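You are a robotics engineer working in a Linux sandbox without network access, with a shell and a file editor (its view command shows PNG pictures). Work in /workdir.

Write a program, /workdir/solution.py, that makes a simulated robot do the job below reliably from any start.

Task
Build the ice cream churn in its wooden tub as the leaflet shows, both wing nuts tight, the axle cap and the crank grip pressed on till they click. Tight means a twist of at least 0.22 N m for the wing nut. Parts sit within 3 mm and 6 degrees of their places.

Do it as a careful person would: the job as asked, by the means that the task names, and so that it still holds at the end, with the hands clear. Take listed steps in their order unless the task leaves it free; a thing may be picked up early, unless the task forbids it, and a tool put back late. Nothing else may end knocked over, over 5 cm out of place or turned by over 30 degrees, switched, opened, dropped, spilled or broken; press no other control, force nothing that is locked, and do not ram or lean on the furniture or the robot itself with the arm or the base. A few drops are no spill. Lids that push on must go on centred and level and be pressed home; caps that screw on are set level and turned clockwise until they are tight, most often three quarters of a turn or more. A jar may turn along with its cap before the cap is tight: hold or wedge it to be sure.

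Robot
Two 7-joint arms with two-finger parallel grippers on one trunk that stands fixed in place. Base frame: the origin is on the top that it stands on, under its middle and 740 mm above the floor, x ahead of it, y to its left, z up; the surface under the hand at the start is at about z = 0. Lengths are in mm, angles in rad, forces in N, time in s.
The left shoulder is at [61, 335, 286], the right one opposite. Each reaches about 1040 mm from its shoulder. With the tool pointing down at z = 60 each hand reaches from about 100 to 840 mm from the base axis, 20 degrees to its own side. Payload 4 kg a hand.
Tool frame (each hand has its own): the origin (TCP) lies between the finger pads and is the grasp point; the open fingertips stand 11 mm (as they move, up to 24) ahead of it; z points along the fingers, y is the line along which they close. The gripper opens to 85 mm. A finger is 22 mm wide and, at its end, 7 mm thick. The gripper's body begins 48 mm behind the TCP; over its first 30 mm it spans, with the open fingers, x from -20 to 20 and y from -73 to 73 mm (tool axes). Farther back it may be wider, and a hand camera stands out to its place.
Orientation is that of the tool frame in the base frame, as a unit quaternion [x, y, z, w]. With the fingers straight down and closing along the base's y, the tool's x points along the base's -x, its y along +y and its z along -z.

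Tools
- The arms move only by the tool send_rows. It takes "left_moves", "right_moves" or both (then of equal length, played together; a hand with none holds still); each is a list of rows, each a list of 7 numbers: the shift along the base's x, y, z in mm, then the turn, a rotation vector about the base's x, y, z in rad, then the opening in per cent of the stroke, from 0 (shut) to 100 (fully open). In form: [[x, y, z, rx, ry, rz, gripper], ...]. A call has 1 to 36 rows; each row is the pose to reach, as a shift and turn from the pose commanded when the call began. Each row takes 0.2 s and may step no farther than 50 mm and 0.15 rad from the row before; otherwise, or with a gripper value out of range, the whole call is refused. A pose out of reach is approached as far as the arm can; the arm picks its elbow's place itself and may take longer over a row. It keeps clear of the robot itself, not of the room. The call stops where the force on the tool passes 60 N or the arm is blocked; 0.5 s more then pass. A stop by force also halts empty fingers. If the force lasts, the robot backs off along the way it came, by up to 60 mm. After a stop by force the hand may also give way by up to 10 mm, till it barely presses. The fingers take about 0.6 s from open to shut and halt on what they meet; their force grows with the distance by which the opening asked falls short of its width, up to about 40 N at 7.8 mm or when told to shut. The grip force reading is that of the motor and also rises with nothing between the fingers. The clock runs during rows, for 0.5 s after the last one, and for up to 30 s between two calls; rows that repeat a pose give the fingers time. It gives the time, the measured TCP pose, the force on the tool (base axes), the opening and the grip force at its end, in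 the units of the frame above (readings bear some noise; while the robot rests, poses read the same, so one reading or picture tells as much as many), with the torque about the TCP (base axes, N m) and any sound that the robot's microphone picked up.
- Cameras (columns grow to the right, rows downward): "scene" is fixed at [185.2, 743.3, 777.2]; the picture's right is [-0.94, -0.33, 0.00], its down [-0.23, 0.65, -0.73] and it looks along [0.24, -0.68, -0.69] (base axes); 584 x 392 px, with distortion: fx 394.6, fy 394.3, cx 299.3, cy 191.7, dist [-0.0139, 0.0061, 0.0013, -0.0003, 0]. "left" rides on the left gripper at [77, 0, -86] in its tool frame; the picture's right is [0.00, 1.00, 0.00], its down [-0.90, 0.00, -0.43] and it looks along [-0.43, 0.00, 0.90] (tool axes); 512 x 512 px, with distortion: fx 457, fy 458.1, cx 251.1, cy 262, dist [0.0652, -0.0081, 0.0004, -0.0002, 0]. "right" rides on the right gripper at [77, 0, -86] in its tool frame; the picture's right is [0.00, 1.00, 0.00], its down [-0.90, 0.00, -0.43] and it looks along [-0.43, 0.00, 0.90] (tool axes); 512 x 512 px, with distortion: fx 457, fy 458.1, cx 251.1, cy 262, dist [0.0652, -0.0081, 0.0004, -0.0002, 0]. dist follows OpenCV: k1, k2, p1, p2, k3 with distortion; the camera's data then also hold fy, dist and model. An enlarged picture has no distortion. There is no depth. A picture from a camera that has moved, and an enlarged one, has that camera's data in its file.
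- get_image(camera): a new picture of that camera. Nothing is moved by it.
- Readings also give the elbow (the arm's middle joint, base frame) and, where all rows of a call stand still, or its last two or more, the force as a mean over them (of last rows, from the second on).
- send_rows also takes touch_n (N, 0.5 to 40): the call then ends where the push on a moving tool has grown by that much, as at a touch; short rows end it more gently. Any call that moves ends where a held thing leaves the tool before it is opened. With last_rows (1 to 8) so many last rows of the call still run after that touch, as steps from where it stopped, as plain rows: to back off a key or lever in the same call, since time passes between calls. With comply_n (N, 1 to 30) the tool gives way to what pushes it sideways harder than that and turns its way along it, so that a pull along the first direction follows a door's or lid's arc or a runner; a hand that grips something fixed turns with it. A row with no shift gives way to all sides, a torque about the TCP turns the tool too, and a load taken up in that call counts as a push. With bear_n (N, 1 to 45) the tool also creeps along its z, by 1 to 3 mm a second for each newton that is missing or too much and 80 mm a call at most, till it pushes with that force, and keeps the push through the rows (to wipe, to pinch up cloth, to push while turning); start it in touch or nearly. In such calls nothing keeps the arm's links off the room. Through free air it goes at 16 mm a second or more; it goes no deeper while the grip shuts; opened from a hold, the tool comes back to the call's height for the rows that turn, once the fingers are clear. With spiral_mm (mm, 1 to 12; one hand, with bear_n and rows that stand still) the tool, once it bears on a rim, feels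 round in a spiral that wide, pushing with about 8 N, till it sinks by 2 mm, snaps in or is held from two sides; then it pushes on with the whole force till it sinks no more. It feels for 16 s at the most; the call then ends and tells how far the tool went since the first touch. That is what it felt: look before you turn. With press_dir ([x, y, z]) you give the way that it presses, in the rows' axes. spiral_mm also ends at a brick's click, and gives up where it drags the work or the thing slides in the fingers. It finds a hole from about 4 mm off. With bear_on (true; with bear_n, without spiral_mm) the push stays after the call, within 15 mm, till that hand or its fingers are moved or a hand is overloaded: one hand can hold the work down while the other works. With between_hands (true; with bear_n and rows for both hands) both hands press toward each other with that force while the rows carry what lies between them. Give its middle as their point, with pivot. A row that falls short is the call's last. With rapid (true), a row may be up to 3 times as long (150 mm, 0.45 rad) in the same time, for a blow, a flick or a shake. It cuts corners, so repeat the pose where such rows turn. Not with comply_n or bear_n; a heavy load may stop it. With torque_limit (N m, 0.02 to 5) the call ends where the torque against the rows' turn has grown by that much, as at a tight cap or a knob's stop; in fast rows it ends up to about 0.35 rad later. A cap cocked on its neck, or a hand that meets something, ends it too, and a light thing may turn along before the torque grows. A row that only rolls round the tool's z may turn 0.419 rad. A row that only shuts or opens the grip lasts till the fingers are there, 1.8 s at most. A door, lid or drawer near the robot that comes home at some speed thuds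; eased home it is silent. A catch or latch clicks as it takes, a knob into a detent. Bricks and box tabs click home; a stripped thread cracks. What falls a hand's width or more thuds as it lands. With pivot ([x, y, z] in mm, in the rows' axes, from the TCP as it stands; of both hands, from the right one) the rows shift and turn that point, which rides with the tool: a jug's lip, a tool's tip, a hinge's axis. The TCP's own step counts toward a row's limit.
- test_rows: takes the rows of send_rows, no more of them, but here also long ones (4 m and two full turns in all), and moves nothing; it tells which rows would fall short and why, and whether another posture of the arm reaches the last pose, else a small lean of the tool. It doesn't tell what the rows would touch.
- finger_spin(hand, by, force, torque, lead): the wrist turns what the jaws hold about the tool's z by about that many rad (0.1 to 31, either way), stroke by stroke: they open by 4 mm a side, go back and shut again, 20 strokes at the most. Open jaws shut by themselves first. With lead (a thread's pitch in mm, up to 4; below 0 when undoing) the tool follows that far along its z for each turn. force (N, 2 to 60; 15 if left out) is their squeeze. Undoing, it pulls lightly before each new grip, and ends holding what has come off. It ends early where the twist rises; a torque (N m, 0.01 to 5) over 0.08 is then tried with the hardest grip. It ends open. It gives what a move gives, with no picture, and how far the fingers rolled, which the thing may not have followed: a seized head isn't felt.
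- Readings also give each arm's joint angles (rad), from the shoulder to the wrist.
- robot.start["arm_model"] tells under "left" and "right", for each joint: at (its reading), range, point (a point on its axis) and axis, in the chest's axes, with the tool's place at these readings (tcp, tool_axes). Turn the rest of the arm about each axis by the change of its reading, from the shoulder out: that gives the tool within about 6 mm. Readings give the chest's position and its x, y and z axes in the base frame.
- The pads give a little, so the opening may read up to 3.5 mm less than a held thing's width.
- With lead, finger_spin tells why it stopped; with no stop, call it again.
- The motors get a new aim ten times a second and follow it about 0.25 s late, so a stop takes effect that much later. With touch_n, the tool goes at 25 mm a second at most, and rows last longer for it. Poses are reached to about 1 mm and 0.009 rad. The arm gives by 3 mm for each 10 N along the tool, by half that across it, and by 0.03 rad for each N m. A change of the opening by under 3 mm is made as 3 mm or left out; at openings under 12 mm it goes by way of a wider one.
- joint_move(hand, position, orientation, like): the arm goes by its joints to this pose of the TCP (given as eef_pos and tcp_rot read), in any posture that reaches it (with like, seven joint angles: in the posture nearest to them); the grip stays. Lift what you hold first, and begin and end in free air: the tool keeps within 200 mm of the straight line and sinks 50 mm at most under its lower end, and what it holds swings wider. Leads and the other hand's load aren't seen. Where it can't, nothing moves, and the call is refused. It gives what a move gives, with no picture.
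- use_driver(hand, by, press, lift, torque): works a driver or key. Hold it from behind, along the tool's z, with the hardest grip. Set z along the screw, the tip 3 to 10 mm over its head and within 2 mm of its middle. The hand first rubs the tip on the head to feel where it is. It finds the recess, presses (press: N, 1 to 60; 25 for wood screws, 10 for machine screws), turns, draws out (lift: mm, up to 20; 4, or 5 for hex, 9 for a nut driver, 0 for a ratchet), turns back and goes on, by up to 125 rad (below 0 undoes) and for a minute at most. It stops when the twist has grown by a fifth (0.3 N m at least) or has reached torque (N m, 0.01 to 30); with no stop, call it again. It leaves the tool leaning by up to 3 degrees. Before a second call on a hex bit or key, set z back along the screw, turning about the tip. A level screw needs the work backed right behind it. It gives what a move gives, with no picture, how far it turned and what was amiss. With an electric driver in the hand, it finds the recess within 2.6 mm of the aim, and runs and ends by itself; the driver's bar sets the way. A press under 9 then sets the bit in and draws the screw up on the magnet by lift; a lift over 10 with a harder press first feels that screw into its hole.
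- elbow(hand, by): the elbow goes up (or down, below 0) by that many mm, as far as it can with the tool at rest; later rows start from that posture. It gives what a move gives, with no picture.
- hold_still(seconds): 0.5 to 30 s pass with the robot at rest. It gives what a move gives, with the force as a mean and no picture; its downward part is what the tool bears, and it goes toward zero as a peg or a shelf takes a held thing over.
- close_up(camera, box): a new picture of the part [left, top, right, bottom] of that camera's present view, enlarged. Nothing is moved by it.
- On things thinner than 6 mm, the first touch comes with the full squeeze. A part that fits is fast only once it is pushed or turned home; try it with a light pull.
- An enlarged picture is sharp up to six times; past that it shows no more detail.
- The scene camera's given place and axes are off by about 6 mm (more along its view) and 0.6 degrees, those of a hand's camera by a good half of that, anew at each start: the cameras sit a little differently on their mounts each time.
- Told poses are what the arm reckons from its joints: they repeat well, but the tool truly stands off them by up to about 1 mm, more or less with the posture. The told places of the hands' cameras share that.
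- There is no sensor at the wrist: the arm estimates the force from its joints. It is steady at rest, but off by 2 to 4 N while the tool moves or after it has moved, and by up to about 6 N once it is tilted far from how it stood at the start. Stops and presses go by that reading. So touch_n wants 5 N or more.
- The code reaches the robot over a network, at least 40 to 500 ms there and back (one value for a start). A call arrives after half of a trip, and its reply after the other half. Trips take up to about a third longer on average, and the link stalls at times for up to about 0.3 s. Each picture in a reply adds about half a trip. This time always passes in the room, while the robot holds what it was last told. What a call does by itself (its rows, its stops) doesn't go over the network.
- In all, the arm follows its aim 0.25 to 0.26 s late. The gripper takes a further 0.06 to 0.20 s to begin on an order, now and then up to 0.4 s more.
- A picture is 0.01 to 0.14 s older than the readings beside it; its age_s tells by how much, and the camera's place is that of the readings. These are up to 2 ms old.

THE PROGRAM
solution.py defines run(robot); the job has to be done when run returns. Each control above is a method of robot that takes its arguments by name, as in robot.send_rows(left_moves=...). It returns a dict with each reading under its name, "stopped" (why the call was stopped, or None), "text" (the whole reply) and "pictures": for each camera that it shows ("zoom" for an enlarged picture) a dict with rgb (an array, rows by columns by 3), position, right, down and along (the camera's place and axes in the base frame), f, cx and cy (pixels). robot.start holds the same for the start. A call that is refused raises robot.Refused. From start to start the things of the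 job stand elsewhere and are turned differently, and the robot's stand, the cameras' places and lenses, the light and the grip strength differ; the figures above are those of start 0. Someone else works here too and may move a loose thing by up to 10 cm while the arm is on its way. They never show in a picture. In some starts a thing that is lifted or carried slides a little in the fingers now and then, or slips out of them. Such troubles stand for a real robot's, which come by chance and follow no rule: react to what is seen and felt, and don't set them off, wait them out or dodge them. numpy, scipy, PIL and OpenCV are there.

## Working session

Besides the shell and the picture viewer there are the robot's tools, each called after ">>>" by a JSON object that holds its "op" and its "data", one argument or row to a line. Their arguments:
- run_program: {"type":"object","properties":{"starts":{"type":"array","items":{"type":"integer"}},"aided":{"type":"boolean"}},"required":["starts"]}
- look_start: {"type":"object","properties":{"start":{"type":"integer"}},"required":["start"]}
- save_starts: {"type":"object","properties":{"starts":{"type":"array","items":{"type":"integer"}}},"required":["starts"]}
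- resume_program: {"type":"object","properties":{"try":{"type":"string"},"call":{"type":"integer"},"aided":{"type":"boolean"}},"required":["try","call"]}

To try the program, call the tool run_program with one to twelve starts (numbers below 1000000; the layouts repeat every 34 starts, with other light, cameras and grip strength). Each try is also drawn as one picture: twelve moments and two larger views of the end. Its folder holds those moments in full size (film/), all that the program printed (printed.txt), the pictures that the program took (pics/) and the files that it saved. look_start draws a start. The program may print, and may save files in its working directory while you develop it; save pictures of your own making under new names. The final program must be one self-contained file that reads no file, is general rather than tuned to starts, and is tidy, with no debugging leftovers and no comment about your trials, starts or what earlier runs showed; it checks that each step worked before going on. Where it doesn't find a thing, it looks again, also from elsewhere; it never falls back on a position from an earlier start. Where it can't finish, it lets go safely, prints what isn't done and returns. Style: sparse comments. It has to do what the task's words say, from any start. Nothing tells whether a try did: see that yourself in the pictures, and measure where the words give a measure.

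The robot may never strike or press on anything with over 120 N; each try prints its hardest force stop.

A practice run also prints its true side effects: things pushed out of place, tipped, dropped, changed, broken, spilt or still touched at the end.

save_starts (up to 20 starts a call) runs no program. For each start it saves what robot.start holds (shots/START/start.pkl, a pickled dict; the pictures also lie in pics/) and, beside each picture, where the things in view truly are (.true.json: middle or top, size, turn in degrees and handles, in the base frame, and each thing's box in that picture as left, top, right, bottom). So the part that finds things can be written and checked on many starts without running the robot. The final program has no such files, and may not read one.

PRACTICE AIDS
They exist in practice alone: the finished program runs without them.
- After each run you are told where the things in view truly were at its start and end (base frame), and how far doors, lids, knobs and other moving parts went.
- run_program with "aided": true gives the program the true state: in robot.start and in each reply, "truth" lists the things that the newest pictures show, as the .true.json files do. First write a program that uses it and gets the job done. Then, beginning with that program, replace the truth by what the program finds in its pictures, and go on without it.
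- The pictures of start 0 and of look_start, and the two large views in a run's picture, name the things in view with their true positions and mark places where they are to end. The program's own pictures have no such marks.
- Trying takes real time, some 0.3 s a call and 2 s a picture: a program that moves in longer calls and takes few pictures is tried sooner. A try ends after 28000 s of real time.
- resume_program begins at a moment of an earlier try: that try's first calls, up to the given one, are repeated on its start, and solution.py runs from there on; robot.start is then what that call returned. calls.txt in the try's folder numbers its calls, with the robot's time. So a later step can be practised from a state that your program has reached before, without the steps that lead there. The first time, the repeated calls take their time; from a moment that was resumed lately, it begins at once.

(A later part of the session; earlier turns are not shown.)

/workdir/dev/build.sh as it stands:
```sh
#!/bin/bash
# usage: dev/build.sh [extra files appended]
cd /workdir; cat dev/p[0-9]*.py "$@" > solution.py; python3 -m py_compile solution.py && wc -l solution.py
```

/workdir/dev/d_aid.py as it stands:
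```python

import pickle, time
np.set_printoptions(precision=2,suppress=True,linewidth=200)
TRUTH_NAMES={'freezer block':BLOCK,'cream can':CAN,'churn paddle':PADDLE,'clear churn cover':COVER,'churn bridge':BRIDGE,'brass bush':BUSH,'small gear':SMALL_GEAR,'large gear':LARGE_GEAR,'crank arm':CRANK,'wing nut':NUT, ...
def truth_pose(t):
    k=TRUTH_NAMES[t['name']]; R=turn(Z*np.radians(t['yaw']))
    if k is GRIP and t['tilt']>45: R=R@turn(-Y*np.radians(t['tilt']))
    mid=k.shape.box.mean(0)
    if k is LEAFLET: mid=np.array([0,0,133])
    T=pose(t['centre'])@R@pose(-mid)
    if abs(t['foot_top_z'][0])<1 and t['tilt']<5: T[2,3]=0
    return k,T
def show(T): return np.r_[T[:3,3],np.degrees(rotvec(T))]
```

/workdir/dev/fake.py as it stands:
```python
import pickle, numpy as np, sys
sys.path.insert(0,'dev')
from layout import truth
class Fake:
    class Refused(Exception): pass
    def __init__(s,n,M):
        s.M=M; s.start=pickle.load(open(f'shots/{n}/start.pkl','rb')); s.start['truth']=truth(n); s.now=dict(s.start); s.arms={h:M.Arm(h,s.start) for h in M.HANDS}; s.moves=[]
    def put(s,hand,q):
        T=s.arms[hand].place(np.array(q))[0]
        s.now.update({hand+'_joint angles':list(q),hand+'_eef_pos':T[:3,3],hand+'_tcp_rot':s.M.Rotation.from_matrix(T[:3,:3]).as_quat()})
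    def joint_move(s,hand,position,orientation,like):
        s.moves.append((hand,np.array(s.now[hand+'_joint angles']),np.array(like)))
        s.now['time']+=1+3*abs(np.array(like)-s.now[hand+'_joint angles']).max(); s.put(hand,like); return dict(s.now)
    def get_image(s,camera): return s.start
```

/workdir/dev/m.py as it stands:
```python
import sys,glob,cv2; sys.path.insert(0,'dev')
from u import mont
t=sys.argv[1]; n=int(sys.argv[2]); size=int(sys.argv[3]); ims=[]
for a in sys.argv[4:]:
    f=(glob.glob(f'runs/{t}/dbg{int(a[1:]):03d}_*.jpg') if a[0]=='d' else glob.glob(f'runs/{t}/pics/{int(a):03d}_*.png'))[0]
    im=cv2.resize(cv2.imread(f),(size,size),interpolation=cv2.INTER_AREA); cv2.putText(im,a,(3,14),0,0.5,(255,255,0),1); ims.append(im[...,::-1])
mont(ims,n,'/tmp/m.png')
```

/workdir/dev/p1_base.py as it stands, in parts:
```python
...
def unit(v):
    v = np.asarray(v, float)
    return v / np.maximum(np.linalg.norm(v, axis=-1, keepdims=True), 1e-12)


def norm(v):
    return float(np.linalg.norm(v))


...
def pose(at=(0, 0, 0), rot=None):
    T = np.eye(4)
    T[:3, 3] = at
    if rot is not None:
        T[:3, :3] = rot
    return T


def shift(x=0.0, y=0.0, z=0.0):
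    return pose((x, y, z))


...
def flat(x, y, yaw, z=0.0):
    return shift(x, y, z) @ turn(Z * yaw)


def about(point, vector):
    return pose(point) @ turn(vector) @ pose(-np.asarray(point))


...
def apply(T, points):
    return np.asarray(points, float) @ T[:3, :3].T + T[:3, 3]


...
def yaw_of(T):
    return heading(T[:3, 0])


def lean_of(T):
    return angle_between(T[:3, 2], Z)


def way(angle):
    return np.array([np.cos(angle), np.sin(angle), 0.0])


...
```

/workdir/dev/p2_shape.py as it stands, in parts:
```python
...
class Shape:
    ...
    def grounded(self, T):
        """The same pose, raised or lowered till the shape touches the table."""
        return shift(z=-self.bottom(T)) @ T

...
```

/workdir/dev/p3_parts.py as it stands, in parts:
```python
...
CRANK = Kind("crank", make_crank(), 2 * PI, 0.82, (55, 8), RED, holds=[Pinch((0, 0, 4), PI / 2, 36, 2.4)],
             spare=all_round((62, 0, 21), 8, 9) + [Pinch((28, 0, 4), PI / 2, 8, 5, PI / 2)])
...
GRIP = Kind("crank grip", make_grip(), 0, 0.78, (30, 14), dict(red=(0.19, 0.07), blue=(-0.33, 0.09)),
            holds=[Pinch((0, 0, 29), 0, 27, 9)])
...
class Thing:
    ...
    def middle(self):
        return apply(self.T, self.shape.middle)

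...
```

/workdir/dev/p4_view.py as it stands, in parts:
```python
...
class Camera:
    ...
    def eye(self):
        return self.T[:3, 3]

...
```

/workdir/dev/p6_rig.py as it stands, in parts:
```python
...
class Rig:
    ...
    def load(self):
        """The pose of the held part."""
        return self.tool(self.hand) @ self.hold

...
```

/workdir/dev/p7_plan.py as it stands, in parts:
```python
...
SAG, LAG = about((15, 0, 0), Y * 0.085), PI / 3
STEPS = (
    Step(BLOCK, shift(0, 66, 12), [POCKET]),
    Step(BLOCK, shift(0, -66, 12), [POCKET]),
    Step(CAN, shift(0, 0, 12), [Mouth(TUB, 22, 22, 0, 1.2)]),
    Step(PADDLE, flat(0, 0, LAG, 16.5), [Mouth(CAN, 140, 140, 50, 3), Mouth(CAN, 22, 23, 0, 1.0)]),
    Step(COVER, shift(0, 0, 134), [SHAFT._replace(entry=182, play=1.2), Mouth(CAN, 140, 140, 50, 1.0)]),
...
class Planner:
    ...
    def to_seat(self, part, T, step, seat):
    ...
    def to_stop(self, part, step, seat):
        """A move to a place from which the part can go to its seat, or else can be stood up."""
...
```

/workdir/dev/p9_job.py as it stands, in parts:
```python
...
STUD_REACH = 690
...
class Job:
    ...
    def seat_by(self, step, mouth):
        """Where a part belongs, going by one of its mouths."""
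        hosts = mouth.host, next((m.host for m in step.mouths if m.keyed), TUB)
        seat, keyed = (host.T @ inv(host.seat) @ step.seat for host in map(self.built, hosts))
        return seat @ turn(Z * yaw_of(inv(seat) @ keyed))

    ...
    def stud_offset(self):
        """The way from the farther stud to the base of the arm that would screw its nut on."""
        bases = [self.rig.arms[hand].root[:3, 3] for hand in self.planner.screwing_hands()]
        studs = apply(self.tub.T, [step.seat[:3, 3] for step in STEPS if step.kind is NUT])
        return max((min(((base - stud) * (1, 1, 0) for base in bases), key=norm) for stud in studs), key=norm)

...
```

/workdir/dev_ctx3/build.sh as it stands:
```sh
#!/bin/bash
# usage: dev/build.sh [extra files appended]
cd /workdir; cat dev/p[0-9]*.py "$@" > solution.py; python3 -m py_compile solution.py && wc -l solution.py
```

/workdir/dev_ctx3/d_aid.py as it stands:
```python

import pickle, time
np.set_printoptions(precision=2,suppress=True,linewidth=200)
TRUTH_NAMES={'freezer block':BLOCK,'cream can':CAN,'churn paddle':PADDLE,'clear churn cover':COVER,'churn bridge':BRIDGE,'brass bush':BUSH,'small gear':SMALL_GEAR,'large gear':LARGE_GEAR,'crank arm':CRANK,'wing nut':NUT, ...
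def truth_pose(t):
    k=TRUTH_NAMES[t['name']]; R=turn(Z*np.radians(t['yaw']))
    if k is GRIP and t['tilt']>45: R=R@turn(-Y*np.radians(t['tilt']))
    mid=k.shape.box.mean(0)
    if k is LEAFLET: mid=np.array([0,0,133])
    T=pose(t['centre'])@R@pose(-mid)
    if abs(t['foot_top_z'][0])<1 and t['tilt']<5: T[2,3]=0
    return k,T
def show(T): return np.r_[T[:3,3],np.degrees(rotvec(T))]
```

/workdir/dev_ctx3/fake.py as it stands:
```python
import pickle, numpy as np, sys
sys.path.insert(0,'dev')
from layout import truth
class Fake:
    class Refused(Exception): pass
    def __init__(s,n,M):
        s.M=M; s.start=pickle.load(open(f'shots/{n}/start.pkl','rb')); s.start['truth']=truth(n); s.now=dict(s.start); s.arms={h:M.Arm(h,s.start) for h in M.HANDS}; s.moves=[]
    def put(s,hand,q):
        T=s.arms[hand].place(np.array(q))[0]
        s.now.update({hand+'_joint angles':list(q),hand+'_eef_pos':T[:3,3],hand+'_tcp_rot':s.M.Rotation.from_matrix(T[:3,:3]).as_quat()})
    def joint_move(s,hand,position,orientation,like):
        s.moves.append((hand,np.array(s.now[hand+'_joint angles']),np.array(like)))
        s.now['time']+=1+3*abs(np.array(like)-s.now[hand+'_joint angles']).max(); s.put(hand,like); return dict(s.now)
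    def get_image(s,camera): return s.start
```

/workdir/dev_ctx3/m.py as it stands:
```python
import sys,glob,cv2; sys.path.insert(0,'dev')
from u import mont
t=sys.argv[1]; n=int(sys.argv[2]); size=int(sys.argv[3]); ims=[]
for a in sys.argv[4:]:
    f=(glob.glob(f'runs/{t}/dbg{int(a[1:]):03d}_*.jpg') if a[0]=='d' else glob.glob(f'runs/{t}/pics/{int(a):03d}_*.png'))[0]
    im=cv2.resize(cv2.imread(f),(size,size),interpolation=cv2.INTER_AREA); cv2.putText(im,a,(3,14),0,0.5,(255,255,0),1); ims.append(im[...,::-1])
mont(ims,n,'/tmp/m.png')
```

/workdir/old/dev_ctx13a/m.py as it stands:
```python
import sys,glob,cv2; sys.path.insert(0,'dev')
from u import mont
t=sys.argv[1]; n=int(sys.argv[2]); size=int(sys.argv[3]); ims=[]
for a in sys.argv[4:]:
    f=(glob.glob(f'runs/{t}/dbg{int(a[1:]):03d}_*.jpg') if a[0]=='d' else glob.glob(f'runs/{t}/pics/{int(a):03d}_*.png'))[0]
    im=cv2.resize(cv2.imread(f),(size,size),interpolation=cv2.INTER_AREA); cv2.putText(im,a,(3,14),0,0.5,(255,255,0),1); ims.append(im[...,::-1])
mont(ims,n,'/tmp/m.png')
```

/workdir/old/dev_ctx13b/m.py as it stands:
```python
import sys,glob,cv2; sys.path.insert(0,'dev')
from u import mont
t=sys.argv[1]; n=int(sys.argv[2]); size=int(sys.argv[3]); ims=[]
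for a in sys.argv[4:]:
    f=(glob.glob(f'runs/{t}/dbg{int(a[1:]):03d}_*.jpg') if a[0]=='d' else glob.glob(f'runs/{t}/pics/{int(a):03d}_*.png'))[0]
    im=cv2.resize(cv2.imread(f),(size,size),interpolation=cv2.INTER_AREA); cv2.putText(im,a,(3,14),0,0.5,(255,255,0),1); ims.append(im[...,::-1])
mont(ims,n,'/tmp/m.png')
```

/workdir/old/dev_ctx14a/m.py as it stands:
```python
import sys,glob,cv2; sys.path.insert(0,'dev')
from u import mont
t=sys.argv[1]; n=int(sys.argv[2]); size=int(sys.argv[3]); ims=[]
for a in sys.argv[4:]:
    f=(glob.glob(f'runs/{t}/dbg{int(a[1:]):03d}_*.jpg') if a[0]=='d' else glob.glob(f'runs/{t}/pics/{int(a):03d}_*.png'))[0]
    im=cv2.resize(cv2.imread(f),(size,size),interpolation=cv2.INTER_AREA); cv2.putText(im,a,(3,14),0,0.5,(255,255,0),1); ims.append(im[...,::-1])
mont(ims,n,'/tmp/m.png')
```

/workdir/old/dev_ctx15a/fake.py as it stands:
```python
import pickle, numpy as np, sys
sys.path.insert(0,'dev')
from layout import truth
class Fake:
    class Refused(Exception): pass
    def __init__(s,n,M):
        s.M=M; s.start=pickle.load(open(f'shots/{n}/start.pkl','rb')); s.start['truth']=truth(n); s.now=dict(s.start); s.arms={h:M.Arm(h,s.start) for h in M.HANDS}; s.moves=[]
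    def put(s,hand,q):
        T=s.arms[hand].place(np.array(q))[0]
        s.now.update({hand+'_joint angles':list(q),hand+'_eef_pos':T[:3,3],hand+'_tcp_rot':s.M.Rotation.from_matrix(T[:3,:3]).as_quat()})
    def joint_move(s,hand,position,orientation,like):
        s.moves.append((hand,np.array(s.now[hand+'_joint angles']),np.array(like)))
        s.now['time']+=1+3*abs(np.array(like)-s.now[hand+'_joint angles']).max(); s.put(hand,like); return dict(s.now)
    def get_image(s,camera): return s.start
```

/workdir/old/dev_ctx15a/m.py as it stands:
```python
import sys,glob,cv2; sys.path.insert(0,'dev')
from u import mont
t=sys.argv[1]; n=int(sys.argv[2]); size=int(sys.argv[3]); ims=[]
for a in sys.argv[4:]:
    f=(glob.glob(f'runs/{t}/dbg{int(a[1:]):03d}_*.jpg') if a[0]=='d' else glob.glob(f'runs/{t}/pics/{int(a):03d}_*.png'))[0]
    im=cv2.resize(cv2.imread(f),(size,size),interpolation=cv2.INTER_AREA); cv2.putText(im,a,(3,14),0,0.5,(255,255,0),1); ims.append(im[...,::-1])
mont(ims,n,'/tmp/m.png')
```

```bash
cd /workdir; cut -c1-210 runs/060_start144/log.txt | grep -v " J " | sed -n 1,24p; grep -c TROUBLE runs/060_start144/log.txt
```

```text
== 1 freezer block
  plan freezer block right cost=4.7 w=22 tilt=46/46 from [ 948. -268.   -0.   -0.    0.   41.] to [249.  32.   0.   0.   0. 150.] cpu=1
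170 #116 approach r [0.0, 0.0, 0.0, 0.0]  tcp=[510.5  56.2 393.8] F=[-1.2, -1.1, -1.2] w=58.1  
   [1] locate_approach freezerblock d=[-0.5  1.3  0.  -0.  -0.  -4.2] sc=0.54>0.86/166 at [ 947.1 -266.9   -0.    -0.     0.    37.3] true-est=[-0.1 -0.1  0.5] yaw=39.0 tilt=0
       rel=1.14
177 #120 approach r [77.2, 22.2, -15.2, -0.1]  tcp=[ 907.1 -272.8  156.1] F=[-1.1, -2.3, -1.5] w=58.1  
   [2] approach freezerblock d=[ 0.6  0.2 -0.8 -0.  -0.   0.2] sc=0.70>0.82/73 at [ 947.8 -266.7   -0.8   -0.     0.    37.4] true-est=[-0.8 -0.3  1.3] yaw=39.0 tilt=0
180 #122 approach r [29.9, 4.6, -29.4, 0.0] {'touch_n': 12} tcp=[ 937.  -268.1  126.9] F=[-2.1, -0.8, -0.6] w=58.1  
181 #123 pick r [0.0, 0.0, 0.0, 0.0]  tcp=[ 936.8 -268.2  126.9] F=[-1.6, -1.2, -0.8] w=21.8  
183 #124 lift_clear r [0.1, 0.2, 30.1, 0.0] {'touch_n': 20} part=[ 947.1 -266.7   29.9] F=[-1.9, -2.3, -3.7] w=21.8  
   [3] measure_hold freezerblock d=[ 0.3 -0.   2.2  0.1  0.2 -0.1] sc=0.58>0.93/68 at [ 949.2 -266.6   28.6   -0.2   -0.1    8.9] true-est=[-0.  -0.6  1.9] yaw=9.0 tilt=0
   [4] measure_hold freezerblock d=[-2.9  0.   3.5 -0.   2.2  0.1] sc=0.54>0.87/68 at [245.5  33.5  25.7   2.8  -0.4 150.1] true-est=[-2.6  1.4  1.8] yaw=150.0 tilt=5
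201 #133 put_down r [-0.4, 0.3, -19.2, -0.0] {'touch_n': 7} part=[249.5  32.5   5.6] F=[0.5, 3.2, -0.8] w=21.8  
203 #134 put_down r [-0.2, -0.2, -7.8, 0.0] {'touch_n': 7} part=[249.3  32.5  -1.1] F=[0.6, 1.7, 1.2] w=21.8  
204 #135 back_off r [0.0, 0.0, 0.0, 0.0]  tcp=[260.3  25.7 131.1] F=[0.8, 1.5, 0.9] w=30.0  
205 #136 back_off r [14.6, -8.3, 17.1, 0.0]  tcp=[275.1  17.7 149. ] F=[-1.2, 3.0, -0.7] w=30.0  
207 #137 lift_clear r [0.3, 0.2, 30.2, -0.0] {'touch_n': 20} tcp=[274.6  17.2 178.9] F=[1.5, 3.7, -3.0] w=30.0  
  plan freezer block right cost=2.1 w=48 tilt=0/0 from [249.  32.   0.   0.   0. 150.] to [550.  72.  12.  -0.   0. 180.] cpu=3
   [5] locate_approach freezerblock d=[-4.8  3.2 -0.  -0.   0.   0.1] sc=0.38>0.78/69 at [244.7  35.2  -0.   -0.    0.  150.1] true-est=[ 0.3 -0.2  0.5] yaw=150.0 tilt=0
       rel=1.04
217 #140 approach r [17.9, 42.2, -68.2, -0.0]  tcp=[244.7  35.3 169.9] F=[-1.3, -0.6, 0.8] w=64.0  
   [6] approach freezerblock d=[-0.4 -0.7 -1.7 -0.   0.  -0.2] sc=0.75>0.88/147 at [244.3  34.6  -1.7   0.    0.  149.9] true-est=[0.7 0.4 2.2] yaw=150.0 tilt=0
219 #142 approach r [-0.4, -0.7, -41.6, -0.0] {'touch_n': 12} tcp=[244.7  34.5 128.2] F=[-0.8, 1.0, 1.2] w=64.0  
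221 #143 pick r [0.0, 0.0, 0.0, 0.0]  tcp=[244.7  34.7 128.6] F=[-0.9, 1.0, 1.1] w=48.0  
0
```

```bash
cd /workdir; cat runs/056_start140/printed.txt; awk '{print}' runs/056_start140/calls.txt | sed -n 800,1000p | awk '{printf "%s:%s:%s ", $1,$2,substr($4,1,6)} END{print ""}'
```

```text
Trouble: the crank left the fingers.
Trouble: the axle cap left the fingers.
Trouble: not found: axle cap.
Trouble: not found: axle cap.
Trouble: not found: axle cap.
Trouble: the axle cap could not be built in.
Not done: the axle cap, turning the crank outward.
800:1673.5:close_ 801:1676.6:joint_ 802:1677.1:get_im 803:1678.1:close_ 804:1681.6:joint_ 805:1685.3:joint_ 806:1685.7:get_im 807:1686.8:close_ 808:1691.1:joint_ 809:1691.6:close_ 810:1696.5:joint_ 811:1697.0:close_ 812:1700.8:joint_ 813:1701.2:close_ 814:1710.5:joint_ 815:1711.0:get_im 816:1712.0:close_ 817:1712.8:close_ 818:1717.5:joint_ 819:1718.0:close_ 820:1722.2:joint_ 821:1722.6:close_ 822:1726.2:joint_ 823:1726.8:close_ 824:1736.0:joint_ 825:1739.3:joint_ 826:1742.6:joint_ 827:1743.0:get_im 828:1744.0:close_ 829:1747.7:joint_ 830:1751.0:joint_ 831:1753.4:joint_ 832:1755.7:joint_ 833:1756.1:get_im 834:1757.2:close_ 835:1758.0:close_ 836:1761.8:joint_ 837:1762.2:get_im 838:1766.1:joint_ 839:1766.5:get_im 840:1769.3:joint_ 841:1769.7:get_im 842:1770.7:close_ 843:1773.9:joint_ 844:1776.7:joint_ 845:1777.1:get_im 846:1778.2:close_ 847:1779.1:close_ 848:1782.0:joint_ 849:1782.5:get_im 850:1784.2:send_r 851:1785.7:send_r 852:1787.9:send_r 853:1792.6:joint_ 854:1793.1:get_im 855:1800.6:joint_ 856:1801.1:get_im 857:1802.0:close_ 858:1805.1:joint_ 859:1807.7:joint_ 860:1813.1:joint_ 861:1813.5:get_im 862:1816.7:joint_ 863:1817.1:get_im 864:1820.2:joint_ 865:1820.7:get_im 866:1824.6:joint_ 867:1825.0:close_ 868:1828.2:joint_ 869:1828.6:close_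 870:1831.7:joint_ 871:1832.1:close_ 872:1839.7:joint_ 873:1840.1:close_ 874:1843.3:joint_ 875:1843.7:close_ 876:1846.8:joint_ 877:1847.2:close_ 878:1854.2:joint_ 879:1854.7:get_im 880:1859.7:joint_ 881:1863.8:joint_ 882:1867.9:joint_ 883:1868.4:get_im 884:1869.3:close_ 885:1873.3:joint_ 886:1873.7:get_im 887:1874.7:close_ 888:1875.5:close_ 889:1878.1:joint_ 890:1878.6:get_im 891:1884.2:joint_ 892:1884.6:get_im 893:1885.7:close_ 894:1886.5:close_ 895:1889.9:joint_ 896:1892.8:joint_ 897:1896.0:joint_ 898:1899.2:joint_ 899:1899.7:get_im 900:1900.7:close_ 901:1904.9:joint_ 902:1905.4:close_ 903:1911.5:joint_ 904:1912.1:close_ 905:1917.4:joint_ 906:1917.8:close_ 907:1926.2:joint_ 908:1930.9:joint_ 909:1931.4:get_im 910:1934.9:joint_ 911:1935.3:get_im 912:1936.3:close_ 913:1939.8:joint_ 914:1943.5:joint_ 915:1943.9:get_im 916:1944.9:close_ 917:1945.7:close_ 918:1950.6:joint_ 919:1951.0:close_ 920:1955.2:joint_ 921:1955.6:close_ 922:1959.5:joint_ 923:1959.9:close_ 924:1969.1:joint_ 925:1969.5:get_im 926:1970.6:close_ 927:1971.4:close_ 928:1976.1:joint_ 929:1976.5:close_ 930:1980.9:joint_ 931:1981.3:close_ 932:1985.0:joint_ 933:1985.5:close_ 934:1994.9:joint_ 935:1998.2:joint_ 936:2001.5:joint_ 937:2002.0:get_im 938:2003.0:close_ 939:2006.5:joint_ 940:2009.6:joint_ 941:2012.0:joint_ 942:2014.3:joint_ 943:2014.7:get_im 944:2015.8:close_ 945:2016.7:close_ 946:2022.2:joint_ 947:2022.7:close_ 948:2026.9:joint_ 949:2027.3:close_ 950:2030.7:joint_ 951:2031.1:close_ 952:2040.5:joint_ 953:2041.0:get_im 954:2044.8:joint_ 955:2045.2:get_im 956:2048.1:joint_ 957:2048.5:get_im 958:2049.5:close_ 959:2052.7:joint_ 960:2055.5:joint_ 961:2055.9:get_im 962:2056.9:close_ 963:2057.8:close_ 964:2060.9:joint_ 965:2061.3:get_im 966:2062.4:close_ 967:2063.8:send_r 968:2065.4:send_r 969:2067.5:send_r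 970:2072.3:joint_ 971:2072.7:get_im 972:2080.3:joint_ 973:2080.7:get_im 974:2081.6:close_ 975:2084.5:joint_ 976:2087.1:joint_ 977:2092.5:joint_ 978:2092.9:get_im 979:2096.1:joint_ 980:2096.5:get_im 981:2099.6:joint_ 982:2100.0:get_im 983:2103.9:joint_ 984:2104.4:close_ 985:2107.5:joint_ 986:2107.9:close_ 987:2111.0:joint_ 988:2111.4:close_ 989:2119.1:joint_ 990:2119.6:close_ 991:2122.7:joint_ 992:2123.2:close_ 993:2126.2:joint_ 994:2126.7:close_ 995:2134.1:joint_ 996:2134.6:close_ 997:2137.7:joint_ 998:2138.1:close_ 999:2141.2:joint_ 1000:2141.6:close_ 
```

View /workdir/runs/056_start140/film.png

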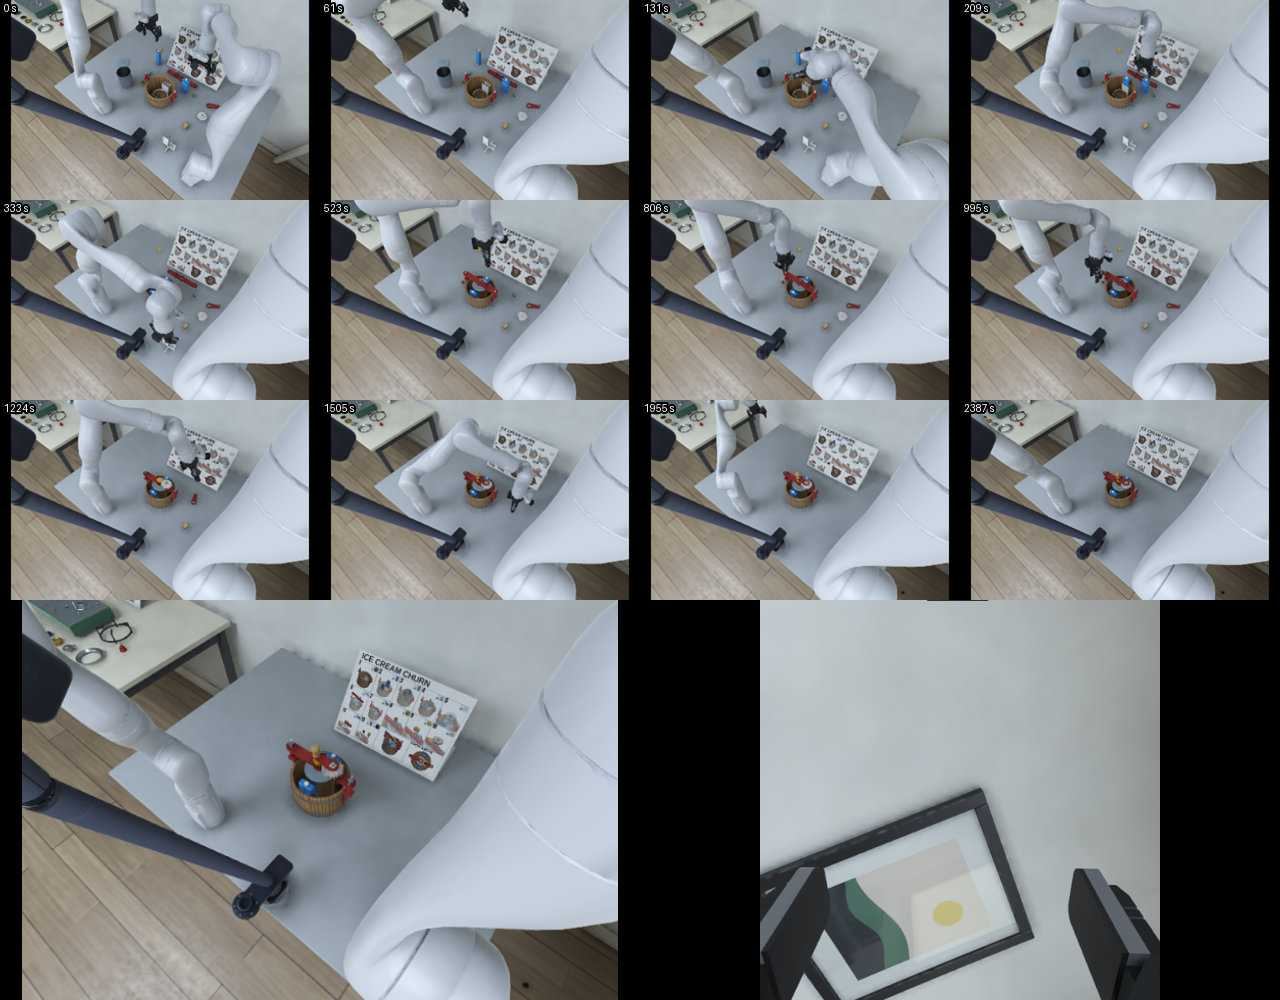

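```bash
cd /workdir; sed -n 690,745p runs/056_start140/calls.txt | awk '{printf "%s:%s:%s ", $1,$2,substr($4,1,6)} END{print ""}'; python3 dev/picof.py 056_start140 690 745; cat dev/picof.py; ls runs/056_start140/pics | tail -3
```

```text
690:1424.9:send_r 691:1426.5:send_r 692:1429.3:send_r 693:1430.7:send_r 694:1432.0:send_r 695:1433.3:send_r 696:1434.7:send_r 697:1436.0:send_r 698:1438.0:send_r 699:1440.1:send_r 700:1445.3:joint_ 701:1447.2:send_r 702:1447.7:get_im 703:1450.8:joint_ 704:1451.2:get_im 705:1454.3:joint_ 706:1454.8:get_im 707:1459.0:send_r 708:1462.1:joint_ 709:1462.6:close_ 710:1464.6:send_r 711:1465.0:close_ 712:1467.9:send_r 713:1469.5:send_r 714:1471.6:send_r 715:1472.1:close_ 716:1476.4:joint_ 717:1481.3:joint_ 718:1485.1:joint_ 719:1485.6:close_ 720:1488.2:send_r 721:1490.3:send_r 722:1492.1:send_r 723:1493.8:send_r 724:1496.1:send_r 725:1501.8:joint_ 726:1502.2:close_ 727:1504.2:send_r 728:1504.7:close_ 729:1507.5:send_r 730:1508.9:send_r 731:1511.0:send_r 732:1511.5:close_ 733:1515.0:joint_ 734:1516.8:joint_ 735:1518.7:send_r 736:1520.2:send_r 737:1522.3:send_r 738:1526.3:joint_ 739:1528.0:send_r 740:1528.4:get_im 741:1535.5:joint_ 742:1536.0:get_im 743:1542.0:joint_ 744:1542.4:get_im 745:1545.6:joint_ 
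414 414 {702: 763, 704: 765, 706: 767, 709: 770, 711: 772, 715: 776, 719: 780, 726: 787, 728: 789, 732: 794, 740: 802, 742: 804, 744: 806}
import glob,sys
def picmap(t):
    calls=[l.split() for l in open(f'/workdir/runs/{t}/calls.txt')]
    cs=[int(c[0]) for c in calls if len(c)>=4 and c[3] in('get_image','close_up')]
    fs=sorted(int(f.split('/')[-1].split('_')[0]) for f in glob.glob(f'/workdir/runs/{t}/pics/*.png'))[3:]
    return dict(zip(cs,fs)),len(cs),len(fs)
if __name__=='__main__':
    m,a,b=picmap(sys.argv[1]); print(a,b,{k:v for k,v in m.items() if int(sys.argv[2])<=k<=int(sys.argv[3])})
996_zoom.png
998_zoom.json
998_zoom.png
```

```bash
cd /workdir; python3 - <<'EOF'
import json,glob
for n in (772,776,780,787,789,794,802,804):
    f=glob.glob(f'runs/056_start140/pics/{n}_*.json')[0]; d=json.load(open(f)); print(n,f[-10:],[round(x) for x in d['position']],[round(x,2) for x in d['along']])
EOF
python3 dev/m.py 056_start140 4 256 772 776 780 787 789 794 802 804
```

```text
772 _zoom.json [229, -11, 89] [-0.84, 0.22, -0.5]
776 _zoom.json [206, -5, 85] [-0.83, 0.22, -0.5]
780 _zoom.json [473, -46, 86] [-0.61, -0.61, -0.51]
787 _zoom.json [397, -162, 223] [-0.11, 0.42, -0.9]
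789 _zoom.json [407, -205, 155] [-0.11, 0.41, -0.9]
794 _zoom.json [409, -205, 144] [-0.11, 0.41, -0.9]
802 _left.json [390, -85, 377] [-0.0, 0.01, -1.0]
804 _left.json [392, -86, 377] [-0.0, 0.01, -1.0]
```

View /tmp/m.png

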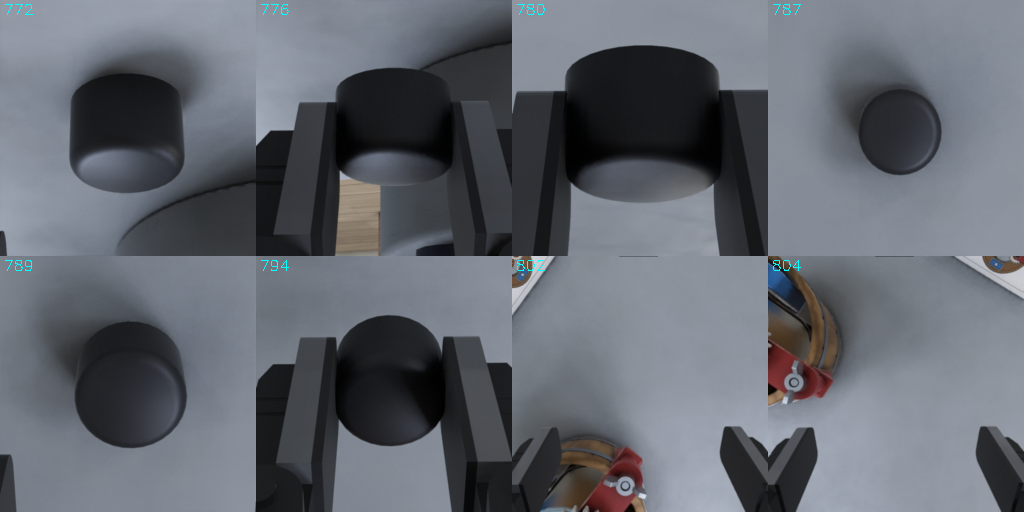

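```bash
cd /workdir; cat > dev/t7.py <<'EOF'
# planner test with perturbed poses
import sys,types,os; os.chdir('/workdir')
exec(open('dev/d_data.py').read())
from fake import Fake
M=types.SimpleNamespace(**globals())
for n in map(int,sys.argv[1:]):
    rng=np.random.default_rng(n+int(os.environ.get('SEED',0)))
    robot=Fake(n,M); job=Job(robot); rig=job.rig
    for t in robot.start['truth']:
        k,T=truth_pose(t)
        if k is GRIP: T=GRIP.shape.grounded(T)
        th=[x for x in rig.things if x.kind is k and x.T is None][0]; th.T=T
    for th,xy in zip([t for t in job.scout.parts if t.T is None],[(1500,0),(1500,300),(1500,600)]): th.T=flat(*xy,0); th.skip=True
    rig.wall=job.tub.T@shift(0,500,0); job.planner.ground=Delaunay([t.middle[:2] for t in job.scout.parts if not hasattr(t,"skip")])
    out=[]; t0=time.time(); N=0
    off=job.stud_offset()
    if norm(off)>STUD_REACH: job.tub.T=pose(unit(off)*(norm(off)-STUD_REACH+12))@job.tub.T
    for step in STEPS:
        seat=job.seat_by(step,step.mouths[0])
        loose=[p for p in job.scout.parts if p.kind is step.kind and p.seat is None]
        part=min(loose,key=lambda p: job.planner.to_seat(p,p.T,step,seat) is None); home=part.T
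        for k in range(7*(not hasattr(part,"skip"))):
            for _ in range(30):
                d=rng.normal(0,1.5,2) if k<3 else (way(rng.uniform(0,7))*rng.uniform(40,100))[:2]
                part.T=shift(*d)@about(apply(home,part.shape.middle),Z*rng.normal(0,0.05 if k<3 else 0.3))@home
                room=rig.room(part,part.T)
                if k<3 or room>12: break
            else: continue
            N+=1
            if not job.planner.to_seat(part,part.T,step,seat):
                plan=job.planner.to_stop(part,step,seat)
                if not plan or lean_of(plan.goals[0])>0.01: out.append(f'{"SMALL " if k<3 else ""}{part.name.split()[-1]}{"(tip)" if plan else ""} {part.middle[:2].round().astype(int)} y{np.degrees(yaw_of(part.T)):.0f} r{room:.0f}')
        part.T=seat@(SAG if part.kind is CRANK else np.eye(4)); part.seat=step.seat
    print(n,N,round(time.time()-t0),'s',' | '.join(out),flush=True)
EOF
(OMP_NUM_THREADS=1 python3 dev/t7.py $(seq 0 2 33) > /tmp/t7a.txt 2>&1 &) ; OMP_NUM_THREADS=1 timeout 570 python3 dev/t7.py $(seq 1 2 33) > /tmp/t7b.txt 2>&1; sort -n /tmp/t7a.txt /tmp/t7b.txt
```

```text
0 98 23 s 
1 84 25 s 
2 98 37 s grip(tip) [ 222 -250] y84 r60
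3 91 23 s 
4 98 39 s grip(tip) [286 -57] y-150 r58
5 98 40 s 
6 91 40 s SMALL grip(tip) [ 492 -399] y-34 r60 | grip(tip) [ 478 -457] y-5 r60
7 98 51 s SMALL grip(tip) [203  16] y131 r33 | SMALL grip(tip) [204  17] y132 r32 | SMALL grip(tip) [203  16] y123 r35 | grip(tip) [227  99] y129 r43 | grip(tip) [163  25] y156 r60
8 98 39 s 
9 98 48 s SMALL grip(tip) [ 182 -378] y38 r60 | SMALL grip(tip) [ 182 -375] y31 r57 | SMALL grip(tip) [ 182 -378] y29 r58 | grip(tip) [ 194 -312] y69 r60
10 84 19 s 
11 84 27 s 
12 98 34 s grip(tip) [  65 -137] y-40 r60
13 84 20 s 
14 98 29 s grip(tip) [ 415 -115] y29 r32
15 84 28 s 
16 98 36 s grip(tip) [ 212 -452] y-134 r60
17 98 44 s gear [1036  -23] y33 r60 | gear [1022 -111] y49 r60 | gear [1014 -132] y33 r60 | grip(tip) [ 790 -327] y-126 r60
18 98 46 s gear [1034  -82] y-21 r60 | grip(tip) [ 614 -200] y-57 r60
19 98 35 s 
20 98 42 s cover [1066  103] y25 r60
21 98 36 s nut [ 89 -77] y96 r53
22 98 30 s 
23 98 35 s grip(tip) [ 467 -198] y-32 r60
24 98 59 s SMALL grip(tip) [ 718 -146] y173 r60 | SMALL grip(tip) [ 716 -147] y175 r60 | SMALL grip(tip) [ 720 -143] y176 r60 | grip(tip) [672 -68] y-171 r24 | grip(tip) [ 716 -192] y168 r60 | grip(tip) [ 753 -124] y-167 r60
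25 98 38 s grip(tip) [594 -94] y-150 r60
26 98 34 s grip(tip) [ 509 -255] y-16 r54
27 98 29 s grip(tip) [228  28] y-91 r30
28 98 20 s 
29 98 27 s 
30 98 25 s grip(tip) [ 340 -369] y20 r60
31 98 54 s SMALL grip(tip) [129  93] y117 r60 | SMALL grip(tip) [128  96] y126 r60 | SMALL grip(tip) [129  98] y116 r60 | grip(tip) [ 91 139] y130 r60 | grip(tip) [128 152] y71 r60
```

```bash
cd /workdir; sort -n /tmp/t7a.txt /tmp/t7b.txt | tail -2; df -h /workdir | tail -1; dev/build.sh; cp solution.py /tmp/plain_061.py; dev/build.sh dev/d_aid.py dev/d_log.py
```

```text
31 98 54 s SMALL grip(tip) [129  93] y117 r60 | SMALL grip(tip) [128  96] y126 r60 | SMALL grip(tip) [129  98] y116 r60 | grip(tip) [ 91 139] y130 r60 | grip(tip) [128 152] y71 r60
32 98 27 s 
/dev/vda        252G   17G   65G  21% /
2532 solution.py
2713 solution.py
```

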